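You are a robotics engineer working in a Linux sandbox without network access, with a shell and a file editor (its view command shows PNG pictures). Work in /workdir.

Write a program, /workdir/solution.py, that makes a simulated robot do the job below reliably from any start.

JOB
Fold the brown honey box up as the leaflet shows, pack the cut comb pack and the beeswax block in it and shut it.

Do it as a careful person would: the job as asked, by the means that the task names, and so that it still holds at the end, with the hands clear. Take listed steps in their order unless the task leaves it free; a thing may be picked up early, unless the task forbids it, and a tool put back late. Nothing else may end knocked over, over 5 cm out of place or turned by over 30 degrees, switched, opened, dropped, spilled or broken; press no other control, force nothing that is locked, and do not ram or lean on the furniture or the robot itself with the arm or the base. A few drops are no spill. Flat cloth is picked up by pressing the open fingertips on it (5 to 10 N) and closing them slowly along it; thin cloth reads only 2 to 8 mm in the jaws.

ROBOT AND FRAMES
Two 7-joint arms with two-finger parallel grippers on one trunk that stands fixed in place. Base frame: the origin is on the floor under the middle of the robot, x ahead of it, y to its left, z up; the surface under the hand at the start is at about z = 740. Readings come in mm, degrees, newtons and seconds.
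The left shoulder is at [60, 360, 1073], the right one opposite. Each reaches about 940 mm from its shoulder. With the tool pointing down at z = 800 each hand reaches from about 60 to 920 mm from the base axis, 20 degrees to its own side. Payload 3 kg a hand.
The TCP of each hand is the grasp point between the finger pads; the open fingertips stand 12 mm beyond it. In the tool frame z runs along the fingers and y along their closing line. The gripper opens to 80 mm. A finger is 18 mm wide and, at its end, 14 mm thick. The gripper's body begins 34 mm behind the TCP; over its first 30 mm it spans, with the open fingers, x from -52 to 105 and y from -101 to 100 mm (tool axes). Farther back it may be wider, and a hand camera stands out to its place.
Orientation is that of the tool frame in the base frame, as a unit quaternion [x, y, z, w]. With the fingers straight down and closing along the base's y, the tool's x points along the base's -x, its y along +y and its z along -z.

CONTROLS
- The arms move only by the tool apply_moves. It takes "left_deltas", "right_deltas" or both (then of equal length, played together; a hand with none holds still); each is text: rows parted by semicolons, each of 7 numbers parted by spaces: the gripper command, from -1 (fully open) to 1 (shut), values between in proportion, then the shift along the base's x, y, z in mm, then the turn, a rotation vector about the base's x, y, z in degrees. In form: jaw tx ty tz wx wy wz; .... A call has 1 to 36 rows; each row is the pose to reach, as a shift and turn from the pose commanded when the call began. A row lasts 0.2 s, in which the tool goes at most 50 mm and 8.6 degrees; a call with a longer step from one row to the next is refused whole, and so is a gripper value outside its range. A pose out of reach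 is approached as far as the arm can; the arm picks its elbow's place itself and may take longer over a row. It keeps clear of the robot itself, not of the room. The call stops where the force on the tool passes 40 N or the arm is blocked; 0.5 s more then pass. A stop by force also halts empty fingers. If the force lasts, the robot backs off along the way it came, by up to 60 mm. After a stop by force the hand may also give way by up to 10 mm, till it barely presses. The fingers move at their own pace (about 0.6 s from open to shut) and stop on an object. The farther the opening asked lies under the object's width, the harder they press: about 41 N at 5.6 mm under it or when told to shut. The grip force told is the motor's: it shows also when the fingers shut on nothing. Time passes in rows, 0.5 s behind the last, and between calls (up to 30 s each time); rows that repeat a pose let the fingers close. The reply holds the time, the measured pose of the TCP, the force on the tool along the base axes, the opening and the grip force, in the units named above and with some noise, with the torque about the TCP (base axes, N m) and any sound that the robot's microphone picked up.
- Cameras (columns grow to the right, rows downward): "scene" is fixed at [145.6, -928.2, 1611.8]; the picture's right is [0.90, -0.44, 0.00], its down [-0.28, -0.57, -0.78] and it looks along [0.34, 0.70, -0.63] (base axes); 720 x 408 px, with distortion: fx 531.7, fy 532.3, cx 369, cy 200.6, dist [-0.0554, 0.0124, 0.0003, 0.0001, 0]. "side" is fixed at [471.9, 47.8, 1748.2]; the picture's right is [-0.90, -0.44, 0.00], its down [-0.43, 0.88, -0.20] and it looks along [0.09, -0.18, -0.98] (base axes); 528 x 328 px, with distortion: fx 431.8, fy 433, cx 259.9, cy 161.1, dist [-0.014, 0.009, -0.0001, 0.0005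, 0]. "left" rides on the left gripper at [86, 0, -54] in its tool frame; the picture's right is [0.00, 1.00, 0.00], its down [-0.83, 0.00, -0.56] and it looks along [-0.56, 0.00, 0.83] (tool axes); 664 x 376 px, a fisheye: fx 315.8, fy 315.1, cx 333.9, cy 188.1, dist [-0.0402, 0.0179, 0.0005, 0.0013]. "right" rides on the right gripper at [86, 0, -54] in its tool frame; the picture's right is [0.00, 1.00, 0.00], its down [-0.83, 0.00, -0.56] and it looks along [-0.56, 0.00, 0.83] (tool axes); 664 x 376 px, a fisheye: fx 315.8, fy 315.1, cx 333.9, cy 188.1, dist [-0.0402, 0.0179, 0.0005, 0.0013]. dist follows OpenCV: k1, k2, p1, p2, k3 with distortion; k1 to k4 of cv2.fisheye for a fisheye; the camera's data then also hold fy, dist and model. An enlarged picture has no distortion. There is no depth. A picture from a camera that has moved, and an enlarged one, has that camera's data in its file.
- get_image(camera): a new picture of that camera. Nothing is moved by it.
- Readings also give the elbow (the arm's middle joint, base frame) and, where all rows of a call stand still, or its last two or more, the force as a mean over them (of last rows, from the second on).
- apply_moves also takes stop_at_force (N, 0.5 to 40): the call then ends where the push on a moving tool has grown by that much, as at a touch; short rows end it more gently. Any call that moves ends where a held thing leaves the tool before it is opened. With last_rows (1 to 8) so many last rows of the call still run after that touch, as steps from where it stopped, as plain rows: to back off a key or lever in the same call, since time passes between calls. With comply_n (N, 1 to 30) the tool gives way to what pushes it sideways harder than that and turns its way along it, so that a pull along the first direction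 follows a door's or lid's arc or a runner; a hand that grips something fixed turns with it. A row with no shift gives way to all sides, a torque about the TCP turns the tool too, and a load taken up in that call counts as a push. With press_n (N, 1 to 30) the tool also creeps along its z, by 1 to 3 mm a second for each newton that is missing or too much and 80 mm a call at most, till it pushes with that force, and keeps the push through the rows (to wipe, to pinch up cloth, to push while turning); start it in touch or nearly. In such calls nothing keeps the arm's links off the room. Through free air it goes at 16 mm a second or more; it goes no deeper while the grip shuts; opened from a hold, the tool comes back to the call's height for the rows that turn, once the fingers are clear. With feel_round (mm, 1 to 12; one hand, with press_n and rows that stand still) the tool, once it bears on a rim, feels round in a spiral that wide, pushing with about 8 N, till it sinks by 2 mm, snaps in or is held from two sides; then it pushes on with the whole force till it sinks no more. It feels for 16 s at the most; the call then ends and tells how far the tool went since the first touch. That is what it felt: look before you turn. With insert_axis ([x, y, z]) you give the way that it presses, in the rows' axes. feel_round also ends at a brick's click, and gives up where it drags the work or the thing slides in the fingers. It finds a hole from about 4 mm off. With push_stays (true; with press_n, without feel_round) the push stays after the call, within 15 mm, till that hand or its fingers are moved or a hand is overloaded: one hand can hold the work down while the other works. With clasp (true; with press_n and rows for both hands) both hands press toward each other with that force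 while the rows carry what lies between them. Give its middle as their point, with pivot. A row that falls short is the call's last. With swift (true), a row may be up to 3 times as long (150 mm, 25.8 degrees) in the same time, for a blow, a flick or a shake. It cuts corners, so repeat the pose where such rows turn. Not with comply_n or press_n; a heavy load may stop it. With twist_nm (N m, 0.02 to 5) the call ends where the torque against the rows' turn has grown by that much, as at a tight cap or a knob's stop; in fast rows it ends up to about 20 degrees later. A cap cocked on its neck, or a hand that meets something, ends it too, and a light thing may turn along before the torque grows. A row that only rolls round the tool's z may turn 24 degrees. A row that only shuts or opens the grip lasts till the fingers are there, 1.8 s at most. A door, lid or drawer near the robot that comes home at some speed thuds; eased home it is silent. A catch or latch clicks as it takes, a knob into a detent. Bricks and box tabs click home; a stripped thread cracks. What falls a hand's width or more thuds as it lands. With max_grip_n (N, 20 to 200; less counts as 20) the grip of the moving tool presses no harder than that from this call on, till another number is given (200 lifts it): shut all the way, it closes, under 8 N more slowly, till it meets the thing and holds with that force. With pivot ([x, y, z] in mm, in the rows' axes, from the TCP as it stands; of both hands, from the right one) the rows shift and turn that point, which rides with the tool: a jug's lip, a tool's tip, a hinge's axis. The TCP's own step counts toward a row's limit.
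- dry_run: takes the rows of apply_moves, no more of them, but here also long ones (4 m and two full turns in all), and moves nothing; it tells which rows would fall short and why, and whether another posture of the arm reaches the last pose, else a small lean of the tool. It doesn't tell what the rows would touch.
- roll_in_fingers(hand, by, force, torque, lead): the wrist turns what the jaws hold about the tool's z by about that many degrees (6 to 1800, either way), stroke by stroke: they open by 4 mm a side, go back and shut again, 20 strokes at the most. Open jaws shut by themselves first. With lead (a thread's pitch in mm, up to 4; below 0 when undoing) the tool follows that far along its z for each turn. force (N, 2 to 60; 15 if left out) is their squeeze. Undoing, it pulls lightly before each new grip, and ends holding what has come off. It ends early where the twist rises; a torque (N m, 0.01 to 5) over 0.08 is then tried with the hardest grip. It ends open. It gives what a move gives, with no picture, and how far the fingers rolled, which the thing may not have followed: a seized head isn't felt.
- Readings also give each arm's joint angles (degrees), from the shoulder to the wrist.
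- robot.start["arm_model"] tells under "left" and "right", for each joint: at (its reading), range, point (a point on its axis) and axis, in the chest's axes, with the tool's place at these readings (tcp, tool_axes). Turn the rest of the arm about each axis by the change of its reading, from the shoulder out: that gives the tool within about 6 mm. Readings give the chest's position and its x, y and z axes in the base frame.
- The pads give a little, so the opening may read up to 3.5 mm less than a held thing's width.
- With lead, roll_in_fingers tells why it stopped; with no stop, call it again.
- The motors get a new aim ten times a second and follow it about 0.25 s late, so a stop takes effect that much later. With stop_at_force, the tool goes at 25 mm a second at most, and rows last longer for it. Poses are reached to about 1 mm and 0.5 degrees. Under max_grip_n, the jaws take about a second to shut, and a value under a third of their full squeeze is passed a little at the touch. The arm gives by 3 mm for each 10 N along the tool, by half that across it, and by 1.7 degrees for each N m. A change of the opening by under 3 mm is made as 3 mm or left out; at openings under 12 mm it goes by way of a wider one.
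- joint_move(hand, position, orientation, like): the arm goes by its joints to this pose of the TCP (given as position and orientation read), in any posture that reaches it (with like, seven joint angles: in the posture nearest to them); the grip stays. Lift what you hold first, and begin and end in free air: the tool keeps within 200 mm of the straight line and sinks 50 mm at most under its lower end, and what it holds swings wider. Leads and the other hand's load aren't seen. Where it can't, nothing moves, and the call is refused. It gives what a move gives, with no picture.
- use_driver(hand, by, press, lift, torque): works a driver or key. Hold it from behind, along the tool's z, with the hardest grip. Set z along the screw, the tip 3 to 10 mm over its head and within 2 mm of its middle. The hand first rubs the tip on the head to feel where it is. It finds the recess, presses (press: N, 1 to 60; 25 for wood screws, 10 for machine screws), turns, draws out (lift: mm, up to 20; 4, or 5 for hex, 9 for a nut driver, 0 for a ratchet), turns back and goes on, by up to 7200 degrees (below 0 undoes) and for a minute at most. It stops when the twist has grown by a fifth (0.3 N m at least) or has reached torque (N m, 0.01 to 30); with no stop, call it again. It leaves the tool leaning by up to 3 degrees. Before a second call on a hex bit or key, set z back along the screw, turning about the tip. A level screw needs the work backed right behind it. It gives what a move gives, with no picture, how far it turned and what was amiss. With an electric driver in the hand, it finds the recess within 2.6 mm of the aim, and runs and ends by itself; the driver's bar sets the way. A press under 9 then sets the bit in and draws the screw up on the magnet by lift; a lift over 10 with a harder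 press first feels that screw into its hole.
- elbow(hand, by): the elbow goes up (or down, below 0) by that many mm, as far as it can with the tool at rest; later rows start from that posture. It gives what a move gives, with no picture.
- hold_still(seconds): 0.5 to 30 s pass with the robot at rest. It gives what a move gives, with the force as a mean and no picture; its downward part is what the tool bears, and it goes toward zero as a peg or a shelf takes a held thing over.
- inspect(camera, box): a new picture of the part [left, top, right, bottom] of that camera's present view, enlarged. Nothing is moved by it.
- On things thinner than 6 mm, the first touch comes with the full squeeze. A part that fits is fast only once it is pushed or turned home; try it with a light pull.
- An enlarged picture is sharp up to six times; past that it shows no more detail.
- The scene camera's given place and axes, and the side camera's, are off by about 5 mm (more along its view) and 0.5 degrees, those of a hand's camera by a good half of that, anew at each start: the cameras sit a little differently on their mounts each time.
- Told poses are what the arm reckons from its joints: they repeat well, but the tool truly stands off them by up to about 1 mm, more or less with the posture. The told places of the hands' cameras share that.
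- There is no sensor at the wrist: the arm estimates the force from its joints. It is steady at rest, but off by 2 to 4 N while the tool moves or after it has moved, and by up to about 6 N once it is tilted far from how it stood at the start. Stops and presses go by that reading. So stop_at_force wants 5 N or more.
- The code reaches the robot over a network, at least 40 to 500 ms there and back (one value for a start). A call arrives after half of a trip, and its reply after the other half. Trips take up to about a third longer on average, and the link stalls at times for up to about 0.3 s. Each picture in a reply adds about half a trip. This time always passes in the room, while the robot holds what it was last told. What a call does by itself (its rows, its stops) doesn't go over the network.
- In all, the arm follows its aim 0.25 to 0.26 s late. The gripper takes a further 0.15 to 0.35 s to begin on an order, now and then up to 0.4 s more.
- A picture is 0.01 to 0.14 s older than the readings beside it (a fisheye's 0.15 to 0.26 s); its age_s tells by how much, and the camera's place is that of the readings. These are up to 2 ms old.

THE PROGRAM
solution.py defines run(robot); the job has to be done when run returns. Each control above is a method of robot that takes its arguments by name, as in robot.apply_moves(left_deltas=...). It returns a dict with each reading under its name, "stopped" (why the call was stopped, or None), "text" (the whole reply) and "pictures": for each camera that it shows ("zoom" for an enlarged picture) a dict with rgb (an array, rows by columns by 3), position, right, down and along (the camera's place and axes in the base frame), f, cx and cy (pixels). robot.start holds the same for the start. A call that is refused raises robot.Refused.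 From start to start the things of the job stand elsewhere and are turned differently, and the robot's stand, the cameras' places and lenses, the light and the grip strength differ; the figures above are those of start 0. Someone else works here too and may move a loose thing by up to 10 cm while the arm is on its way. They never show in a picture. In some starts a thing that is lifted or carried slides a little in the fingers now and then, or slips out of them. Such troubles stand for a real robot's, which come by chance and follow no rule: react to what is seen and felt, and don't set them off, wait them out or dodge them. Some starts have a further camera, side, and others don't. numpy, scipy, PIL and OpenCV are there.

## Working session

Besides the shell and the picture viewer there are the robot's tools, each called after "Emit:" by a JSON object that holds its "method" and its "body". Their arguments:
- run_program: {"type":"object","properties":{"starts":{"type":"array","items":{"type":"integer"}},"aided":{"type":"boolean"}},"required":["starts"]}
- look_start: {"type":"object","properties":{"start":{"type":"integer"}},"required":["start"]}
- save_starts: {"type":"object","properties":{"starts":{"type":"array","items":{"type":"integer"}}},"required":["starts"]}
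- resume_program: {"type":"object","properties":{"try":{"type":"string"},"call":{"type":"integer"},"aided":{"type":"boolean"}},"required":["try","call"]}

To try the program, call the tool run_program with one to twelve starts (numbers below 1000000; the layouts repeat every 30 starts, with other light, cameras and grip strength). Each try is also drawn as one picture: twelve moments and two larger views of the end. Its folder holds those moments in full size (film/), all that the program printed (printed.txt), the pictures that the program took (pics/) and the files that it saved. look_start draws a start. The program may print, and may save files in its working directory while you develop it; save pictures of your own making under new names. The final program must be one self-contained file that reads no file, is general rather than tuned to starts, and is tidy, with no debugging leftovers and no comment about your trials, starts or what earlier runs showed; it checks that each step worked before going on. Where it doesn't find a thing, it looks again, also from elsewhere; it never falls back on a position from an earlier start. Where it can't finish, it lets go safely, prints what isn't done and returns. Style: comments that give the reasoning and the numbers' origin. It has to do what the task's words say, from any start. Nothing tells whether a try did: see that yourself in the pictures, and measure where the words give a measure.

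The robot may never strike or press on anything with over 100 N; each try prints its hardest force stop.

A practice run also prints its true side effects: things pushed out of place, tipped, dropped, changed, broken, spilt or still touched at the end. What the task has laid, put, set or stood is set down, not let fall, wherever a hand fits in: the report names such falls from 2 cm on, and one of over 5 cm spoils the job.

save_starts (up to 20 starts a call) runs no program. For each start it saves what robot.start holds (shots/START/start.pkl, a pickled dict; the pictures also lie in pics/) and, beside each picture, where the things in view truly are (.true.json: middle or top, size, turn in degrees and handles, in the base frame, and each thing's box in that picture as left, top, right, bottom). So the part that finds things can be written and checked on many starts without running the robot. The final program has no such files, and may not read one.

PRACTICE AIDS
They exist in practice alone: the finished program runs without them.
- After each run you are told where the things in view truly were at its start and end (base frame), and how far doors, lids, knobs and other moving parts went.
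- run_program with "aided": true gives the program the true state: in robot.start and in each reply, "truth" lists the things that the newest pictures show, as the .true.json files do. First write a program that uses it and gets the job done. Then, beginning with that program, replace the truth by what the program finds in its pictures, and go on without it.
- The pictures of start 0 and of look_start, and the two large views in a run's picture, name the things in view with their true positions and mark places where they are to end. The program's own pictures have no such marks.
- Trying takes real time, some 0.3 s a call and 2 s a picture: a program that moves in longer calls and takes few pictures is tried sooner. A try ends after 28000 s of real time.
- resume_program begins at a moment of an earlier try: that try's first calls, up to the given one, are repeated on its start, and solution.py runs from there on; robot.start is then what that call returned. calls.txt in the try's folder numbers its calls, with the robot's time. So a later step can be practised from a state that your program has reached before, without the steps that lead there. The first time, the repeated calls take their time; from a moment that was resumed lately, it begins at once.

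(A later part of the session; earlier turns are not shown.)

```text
truly, at the start (base frame, mm): brown honey box middle [577.0, -33.0, 741.0], turned -58.0 degrees; cut comb pack middle [516.0, 313.0, 750.0], turned -32.0 degrees; brown honey box inside top [579.0, -32.0, 743.0], turned -58.0 degrees; beeswax block middle [757.0, -168.0, 748.0], turned -11.0 degrees; brown honey box right front ear middle [556.0, -161.0, 741.0], turned to -0.0 degrees (shut 90.0, open 0.0); brown honey box inner wall middle [465.0, -103.0, 741.0], turned to 0.0 degrees (shut 90.0, open 0.0); brown honey box wall top middle [485.0, -90.0, 741.0], turned to -0.0 degrees (shut 90.0, open 0.0); brown honey box front wall middle [507.0, -77.0, 741.0], turned to -0.0 degrees (shut 90.0, open 0.0); brown honey box right side middle [629.0, -116.0, 741.0], turned to 0.0 degrees (shut 90.0, open 0.0); brown honey box left front ear middle [453.0, 6.0, 741.0], turned to -0.0 degrees (shut 90.0, open 0.0); brown honey box right back ear middle [699.0, -72.0, 741.0], turned to 0.0 degrees (shut 90.0, open 0.0); brown honey box left side middle [526.0, 51.0, 741.0], turned to 0.0 degrees (shut 90.0, open 0.0); brown honey box back wall middle [648.0, 11.0, 741.0], turned to -0.0 degrees (shut 90.0, open 0.0); brown honey box left lid wing middle [670.0, 128.0, 741.0], turned to 0.0 degrees (shut 90.0, open 0.0); brown honey box left back ear middle [596.0, 94.0, 741.0], turned to 0.0 degrees (shut 90.0, open 0.0); brown honey box right lid wing middle [763.0, -21.0, 741.0], turned to 0.0 degrees (shut 90.0, open 0.0)
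truly, at the end (base frame, mm): brown honey box middle [537.0, -59.0, 741.0], turned 1.0 degrees; cut comb pack middle [499.0, -55.0, 753.0], turned -89.0 degrees; brown honey box inside top [537.0, -57.0, 743.0], turned 1.0 degrees; beeswax block middle [557.0, -54.0, 751.0], turned 91.0 degrees; brown honey box left front ear middle [489.0, -118.0, 763.0], turned to 89.5 degrees (shut 90.0, open 0.0); brown honey box wall top middle [538.0, -117.0, 785.0], turned to 86.0 degrees (shut 90.0, open 0.0); brown honey box front wall middle [538.0, -120.0, 763.0], turned to 89.3 degrees (shut 90.0, open 0.0); brown honey box inner wall middle [538.0, -113.0, 764.0], turned to 93.0 degrees (shut 90.0, open 0.0); brown honey box lid flap middle [538.0, -109.0, 767.0], turned to 86.4 degrees (shut 90.0, open 0.0); brown honey box right front ear middle [588.0, -116.0, 763.0], turned to 89.5 degrees (shut 90.0, open 0.0); brown honey box left side middle [461.0, -60.0, 763.0], turned to 89.5 degrees (shut 90.0, open 0.0)
truly, parts that move: brown honey box right front ear turns from 90 (shut) to 0 (open) degrees: -0 at the start, -27.8 to 146.7 on the way, 89.5 at the end; brown honey box inner wall turns from 90 (shut) to 0 (open) degrees: 0 at the start, -0.1 to 119.2 on the way, 93 at the end; brown honey box wall top turns from 90 (shut) to 0 (open) degrees: -0 at the start, -0.5 to 87.6 on the way, 86 at the end; brown honey box front wall turns from 90 (shut) to 0 (open) degrees: -0 at the start, -0.1 to 96.8 on the way, 89.3 at the end; brown honey box right side turns from 90 (shut) to 0 (open) degrees: 0 at the start, 0 to 148.5 on the way, 89.6 at the end; brown honey box left front ear turns from 90 (shut) to 0 (open) degrees: -0 at the start, -27.8 to 151.7 on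 the way, 89.5 at the end; brown honey box right back ear turns from 90 (shut) to 0 (open) degrees: 0 at the start, -27.8 to 152.7 on the way, 89.3 at the end; brown honey box left side turns from 90 (shut) to 0 (open) degrees: 0 at the start, 0 to 148.3 on the way, 89.5 at the end
locking the front wall: stopped in row 1 (left hand): the force on the tool passed its limit at 40 N (the readings are from after the stop); the commanded pose is now the measured one
The box is folded, packed and shut.

start 123: the program ran to its end; ended at 1414 s after 629 calls; force stops 0; side effects: none; picture: runs/077_start123/film.png
truly, at the start (base frame, mm): brown honey box middle [538.0, 86.0, 741.0], turned -99.0 degrees; cut comb pack middle [525.0, 249.0, 750.0], turned -168.0 degrees; brown honey box inside top [539.0, 86.0, 743.0], turned -99.0 degrees; beeswax block middle [471.0, -151.0, 748.0], turned -34.0 degrees; brown honey box left front ear middle [469.0, 197.0, 741.0], turned to -0.0 degrees (shut 90.0, open 0.0); brown honey box left side middle [553.0, 183.0, 741.0], turned to 0.0 degrees (shut 90.0, open 0.0); brown honey box right side middle [522.0, -11.0, 741.0], turned to 0.0 degrees (shut 90.0, open 0.0); brown honey box right back ear middle [603.0, -24.0, 741.0], turned to 0.0 degrees (shut 90.0, open 0.0); brown honey box inner wall middle [407.0, 108.0, 741.0], turned to 0.0 degrees (shut 90.0, open 0.0); brown honey box wall top middle [431.0, 104.0, 741.0], turned to -0.0 degrees (shut 90.0, open 0.0); brown honey box front wall middle [455.0, 100.0, 741.0], turned to -0.0 degrees (shut 90.0, open 0.0); brown honey box right front ear middle [438.0, 3.0, 741.0], turned to -0.0 degrees (shut 90.0, open 0.0); brown honey box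 right lid wing middle [685.0, -27.0, 741.0], turned to 0.0 degrees (shut 90.0, open 0.0); brown honey box left back ear middle [635.0, 170.0, 741.0], turned to 0.0 degrees (shut 90.0, open 0.0); brown honey box back wall middle [620.0, 73.0, 741.0], turned to -0.0 degrees (shut 90.0, open 0.0); brown honey box lid middle [697.0, 60.0, 741.0], turned to -0.0 degrees (shut 90.0, open 0.0)
truly, at the end (base frame, mm): brown honey box middle [488.0, -65.0, 741.0], turned -4.0 degrees; cut comb pack middle [451.0, -59.0, 753.0], turned -94.0 degrees; brown honey box inside top [488.0, -64.0, 743.0], turned -4.0 degrees; beeswax block middle [509.0, -63.0, 751.0], turned -95.0 degrees; brown honey box wall top middle [484.0, -124.0, 785.0], turned to 89.2 degrees (shut 90.0, open 0.0); brown honey box front wall middle [483.0, -127.0, 763.0], turned to 89.3 degrees (shut 90.0, open 0.0); brown honey box left front ear middle [434.0, -120.0, 763.0], turned to 89.5 degrees (shut 90.0, open 0.0); brown honey box inner wall middle [484.0, -120.0, 763.0], turned to 89.8 degrees (shut 90.0, open 0.0); brown honey box lid flap middle [484.0, -115.0, 767.0], turned to 86.2 degrees (shut 90.0, open 0.0); brown honey box right front ear middle [533.0, -127.0, 763.0], turned to 89.5 degrees (shut 90.0, open 0.0); brown honey box lid middle [489.0, -58.0, 784.0], turned to 93.3 degrees (shut 90.0, open 0.0); brown honey box left side middle [412.0, -60.0, 763.0], turned to 89.5 degrees (shut 90.0, open 0.0); brown honey box left lid wing middle [417.0, -55.0, 768.0], turned to 92.8 degrees (shut 90.0, open 0.0)
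truly, parts that move: brown honey box left front ear turns from 90 (shut) to 0 (open) degrees: -0 at the start, -29.2 to 148.4 on the way, 89.5 at the end; brown honey box left side turns from 90 (shut) to 0 (open) degrees: 0 at the start, 0 to 149 on the way, 89.5 at the end; brown honey box right side turns from 90 (shut) to 0 (open) degrees: 0 at the start, 0 to 147.6 on the way, 89.6 at the end; brown honey box right back ear turns from 90 (shut) to 0 (open) degrees: 0 at the start, -26.4 to 151.7 on the way, 89.3 at the end; brown honey box inner wall turns from 90 (shut) to 0 (open) degrees: 0 at the start, -0.2 to 105.1 on the way, 89.8 at the end; brown honey box wall top turns from 90 (shut) to 0 (open) degrees: -0 at the start, -0.5 to 89.3 on the way, 89.2 at the end; brown honey box front wall turns from 90 (shut) to 0 (open) degrees: -0 at the start, -0 to 94.9 on the way, 89.3 at the end; brown honey box right front ear turns from 90 (shut) to 0 (open) degrees: -0 at the start, -26 to 144.8 on the way, 89.5 at the end
The box is folded, packed and shut.

start 124: the program ran to its end; ended at 1443 s after 593 calls; force stops 0; side effects: none; picture: runs/077_start124/film.png
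truly, at the start (base frame, mm): brown honey box middle [445.0, -176.0, 741.0], turned -86.0 degrees; cut comb pack middle [444.0, 139.0, 750.0], turned -93.0 degrees; brown honey box inside top [447.0, -176.0, 743.0], turned -86.0 degrees; beeswax block middle [389.0, -361.0, 748.0], turned 20.0 degrees; brown honey box left back ear middle [522.0, -73.0, 741.0], turned to 0.0 degrees (shut 90.0, open 0.0); brown honey box left side middle [439.0, -78.0, 741.0], turned to 0.0 degrees (shut 90.0, open 0.0); brown honey box right side middle [452.0, -274.0, 741.0], turned to 0.0 degrees (shut 90.0, open 0.0); brown honey box left lid wing middle [603.0, -77.0, 741.0], turned to 0.0 degrees (shut 90.0, open 0.0); brown honey box right front ear middle [367.0, -279.0, 741.0], turned to -0.0 degrees (shut 90.0, open 0.0); brown honey box left front ear middle [354.0, -83.0, 741.0], turned to -0.0 degrees (shut 90.0, open 0.0); brown honey box right back ear middle [534.0, -268.0, 741.0], turned to 0.0 degrees (shut 90.0, open 0.0); brown honey box back wall middle [529.0, -170.0, 741.0], turned to -0.0 degrees (shut 90.0, open 0.0); brown honey box lid middle [606.0, -165.0, 741.0], turned to -0.0 degrees (shut 90.0, open 0.0); brown honey box front wall middle [362.0, -181.0, 741.0], turned to -0.0 degrees (shut 90.0, open 0.0); brown honey box right lid wing middle [615.0, -253.0, 741.0], turned to 0.0 degrees (shut 90.0, open 0.0); brown honey box wall top middle [338.0, -183.0, 741.0], turned to -0.0 degrees (shut 90.0, open 0.0)
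truly, at the end (base frame, mm): brown honey box middle [475.0, -64.0, 741.0], turned 1.0 degrees; cut comb pack middle [438.0, -62.0, 753.0], turned -88.0 degrees; brown honey box inside top [475.0, -62.0, 743.0], turned 1.0 degrees; beeswax block middle [497.0, -59.0, 751.0], turned 90.0 degrees; brown honey box wall top middle [476.0, -123.0, 785.0], turned to 86.4 degrees (shut 90.0, open 0.0); brown honey box left front ear middle [427.0, -124.0, 763.0], turned to 89.5 degrees (shut 90.0, open 0.0); brown honey box front wall middle [476.0, -126.0, 763.0], turned to 89.3 degrees (shut 90.0, open 0.0); brown honey box inner wall middle [476.0, -119.0, 764.0], turned to 92.7 degrees (shut 90.0, open 0.0); brown honey box lid flap middle [476.0, -114.0, 764.0], turned to 84.9 degrees (shut 90.0, open 0.0); brown honey box right front ear middle [526.0, -121.0, 763.0], turned to 89.5 degrees (shut 90.0, open 0.0); brown honey box left side middle [398.0, -66.0, 763.0], turned to 89.7 degrees (shut 90.0, open 0.0); brown honey box lid middle [475.0, -57.0, 783.0], turned to 94.6 degrees (shut 90.0, open 0.0); brown honey box left lid wing middle [404.0, -61.0, 767.0], turned to 94.2 degrees (shut 90.0, open 0.0)
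truly, parts that move: brown honey box left back ear turns from 90 (shut) to 0 (open) degrees: 0 at the start, -30.2 to 156.6 on the way, 89.3 at the end; brown honey box left side turns from 90 (shut) to 0 (open) degrees: 0 at the start, 0 to 149.1 on the way, 89.7 at the end; brown honey box right side turns from 90 (shut) to 0 (open) degrees: 0 at the start, 0 to 147.1 on the way, 89.7 at the end; brown honey box left lid wing turns from 90 (shut) to 0 (open) degrees: 0 at the start, 0 to 161.6 on the way, 94.2 at the end; brown honey box right front ear turns from 90 (shut) to 0 (open) degrees: -0 at the start, -24.6 to 143.5 on the way, 89.5 at the end; brown honey box left front ear turns from 90 (shut) to 0 (open) degrees: -0 at the start, -29.6 to 146.1 on the way, 89.5 at the end; brown honey box right back ear turns from 90 (shut) to 0 (open) degrees: 0 at the start, -25 to 151.8 on the way, 89.3 at the end; brown honey box back wall turns from 90 (shut) to 0 (open) degrees: -0 at the start, -1 to 90.7 on the way, 87.2 at the end
The box is folded, packed and shut.

start 190: the program ran to its end; ended at 1550 s after 643 calls; force stops 2, the hardest at 40 N; side effects: none; picture: runs/077_start190/film.png
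truly, at the start (base frame, mm): brown honey box middle [540.0, 205.0, 741.0], turned 62.0 degrees; cut comb pack middle [706.0, 337.0, 750.0], turned -136.0 degrees; brown honey box inside top [538.0, 205.0, 743.0], turned 62.0 degrees; beeswax block middle [474.0, -95.0, 748.0], turned -139.0 degrees; brown honey box left front ear middle [568.0, 78.0, 741.0], turned to -0.0 degrees (shut 90.0, open 0.0); brown honey box left side middle [493.0, 118.0, 741.0], turned to 0.0 degrees (shut 90.0, open 0.0); brown honey box right lid wing middle [437.0, 359.0, 741.0], turned to 0.0 degrees (shut 90.0, open 0.0); brown honey box lid flap middle [333.0, 316.0, 741.0], turned to -0.0 degrees (shut 90.0, open 0.0); brown honey box lid middle [397.0, 281.0, 741.0], turned to -0.0 degrees (shut 90.0, open 0.0); brown honey box left back ear middle [420.0, 157.0, 741.0], turned to 0.0 degrees (shut 90.0, open 0.0); brown honey box right back ear middle [513.0, 330.0, 741.0], turned to 0.0 degrees (shut 90.0, open 0.0); brown honey box back wall middle [466.0, 244.0, 741.0], turned to -0.0 degrees (shut 90.0, open 0.0); brown honey box front wall middle [613.0, 165.0, 741.0], turned to -0.0 degrees (shut 90.0, open 0.0); brown honey box wall top middle [635.0, 153.0, 741.0], turned to -0.0 degrees (shut 90.0, open 0.0); brown honey box inner wall middle [656.0, 142.0, 741.0], turned to -0.0 degrees (shut 90.0, open 0.0); brown honey box left lid wing middle [354.0, 205.0, 741.0], turned to 0.0 degrees (shut 90.0, open 0.0)
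truly, at the end (base frame, mm): brown honey box middle [540.0, -56.0, 741.0], turned 0.0 degrees; cut comb pack middle [502.0, -54.0, 753.0], turned -90.0 degrees; brown honey box inside top [540.0, -54.0, 743.0], turned 0.0 degrees; beeswax block middle [561.0, -54.0, 751.0], turned -90.0 degrees; brown honey box left front ear middle [490.0, -114.0, 763.0], turned to 89.5 degrees (shut 90.0, open 0.0); brown honey box wall top middle [540.0, -114.0, 785.0], turned to 85.5 degrees (shut 90.0, open 0.0); brown honey box front wall middle [540.0, -118.0, 763.0], turned to 89.3 degrees (shut 90.0, open 0.0); brown honey box inner wall middle [540.0, -111.0, 764.0], turned to 93.5 degrees (shut 90.0, open 0.0); brown honey box lid flap middle [540.0, -106.0, 766.0], turned to 86.1 degrees (shut 90.0, open 0.0); brown honey box right front ear middle [589.0, -114.0, 763.0], turned to 89.5 degrees (shut 90.0, open 0.0)
truly, parts that move: brown honey box left front ear turns from 90 (shut) to 0 (open) degrees: -0 at the start, -28.1 to 149.6 on the way, 89.5 at the end; brown honey box left side turns from 90 (shut) to 0 (open) degrees: 0 at the start, 0 to 148.7 on the way, 89.6 at the end; brown honey box right lid wing turns from 90 (shut) to 0 (open) degrees: 0 at the start, 0 to 155.2 on the way, 90.3 at the end; brown honey box lid flap turns from 90 (shut) to 0 (open) degrees: -0 at the start, -0 to 127.9 on the way, 86.1 at the end; brown honey box lid turns from 90 (shut) to 0 (open) degrees: -0 at the start, -2.1 to 93.3 on the way, 93.3 at the end; brown honey box left back ear turns from 90 (shut) to 0 (open) degrees: 0 at the start, -28.6 to 157.7 on the way, 89.3 at the end; brown honey box right back ear turns from 90 (shut) to 0 (open) degrees: 0 at the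 start, -27.7 to 153.5 on the way, 89.4 at the end; brown honey box back wall turns from 90 (shut) to 0 (open) degrees: -0 at the start, -1.2 to 90.7 on the way, 87.1 at the end
lifting the right side: stopped in row 11 (right hand): the force on the tool passed its limit at 40 N (the readings are from after the stop); the commanded pose is now the measured one
folding the flap: stopped in row 13 (left hand): the force on the tool passed its limit at 40 N (the readings are from after the stop); the commanded pose is now the measured one
The box is folded, packed and shut.
```

```bash
cd /workdir && md5sum solution.py runs/077_start114/solution.py runs/077_start190/solution.py; for d in runs/077_start*; do echo "$d: stops $(grep -c 'passed its limit' $d/printed.txt) slips $(grep -c -E 'left the tool|slipped' $d/printed.txt) nogrip $(grep -c 'no grip' $d/printed.txt) reach $(grep -c 'out of reach' $d/printed.txt) | $(tail -1 $d/printed.txt)"; done; ls runs/077_start114/pics | grep png | tail -3
```

```text
ff0a81bc969331634478aa9f79bfef50  solution.py
ff0a81bc969331634478aa9f79bfef50  runs/077_start114/solution.py
ff0a81bc969331634478aa9f79bfef50  runs/077_start190/solution.py
runs/077_start114: stops 1 slips 0 nogrip 0 reach 0 | The box is folded, packed and shut.
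runs/077_start115: stops 0 slips 1 nogrip 0 reach 0 | The box is folded, packed and shut.
runs/077_start116: stops 1 slips 0 nogrip 0 reach 1 | The box is folded, packed and shut.
runs/077_start117: stops 1 slips 0 nogrip 0 reach 1 | The box is folded, packed and shut.
runs/077_start118: stops 2 slips 0 nogrip 0 reach 0 | The box is folded, packed and shut.
runs/077_start119: stops 0 slips 0 nogrip 0 reach 0 | The box is folded, packed and shut.
runs/077_start120: stops 0 slips 0 nogrip 1 reach 0 | The box is folded, packed and shut.
runs/077_start121: stops 1 slips 0 nogrip 0 reach 0 | The box is folded, packed and shut.
runs/077_start122: stops 1 slips 0 nogrip 0 reach 0 | The box is folded, packed and shut.
runs/077_start123: stops 0 slips 0 nogrip 0 reach 0 | The box is folded, packed and shut.
runs/077_start124: stops 0 slips 0 nogrip 0 reach 0 | The box is folded, packed and shut.
runs/077_start190: stops 2 slips 0 nogrip 0 reach 0 | The box is folded, packed and shut.
658_right.png
686_right.png
688_right.png
```

View /workdir/runs/077_start114/film.png

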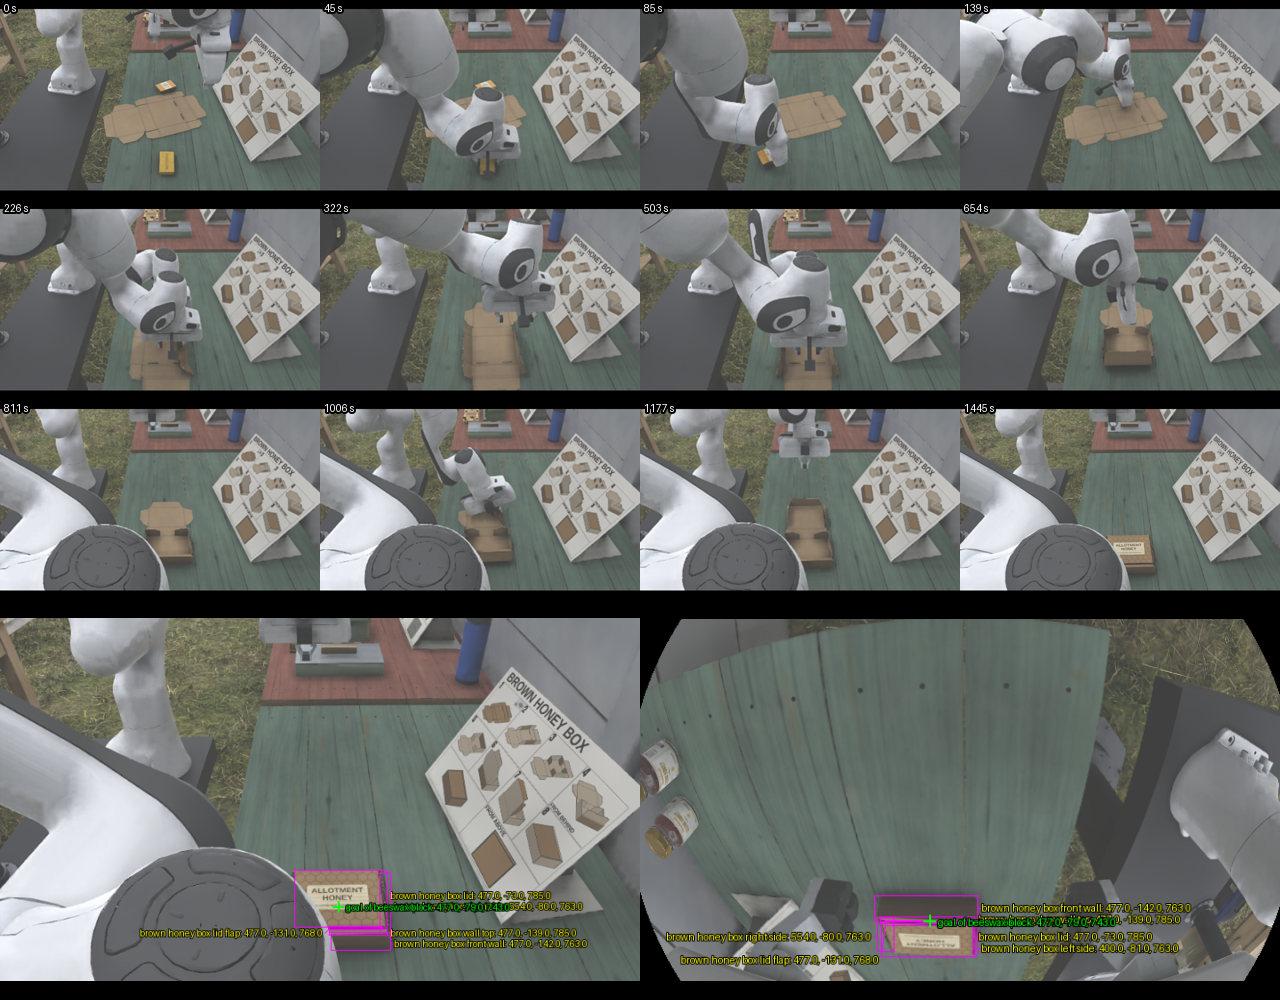

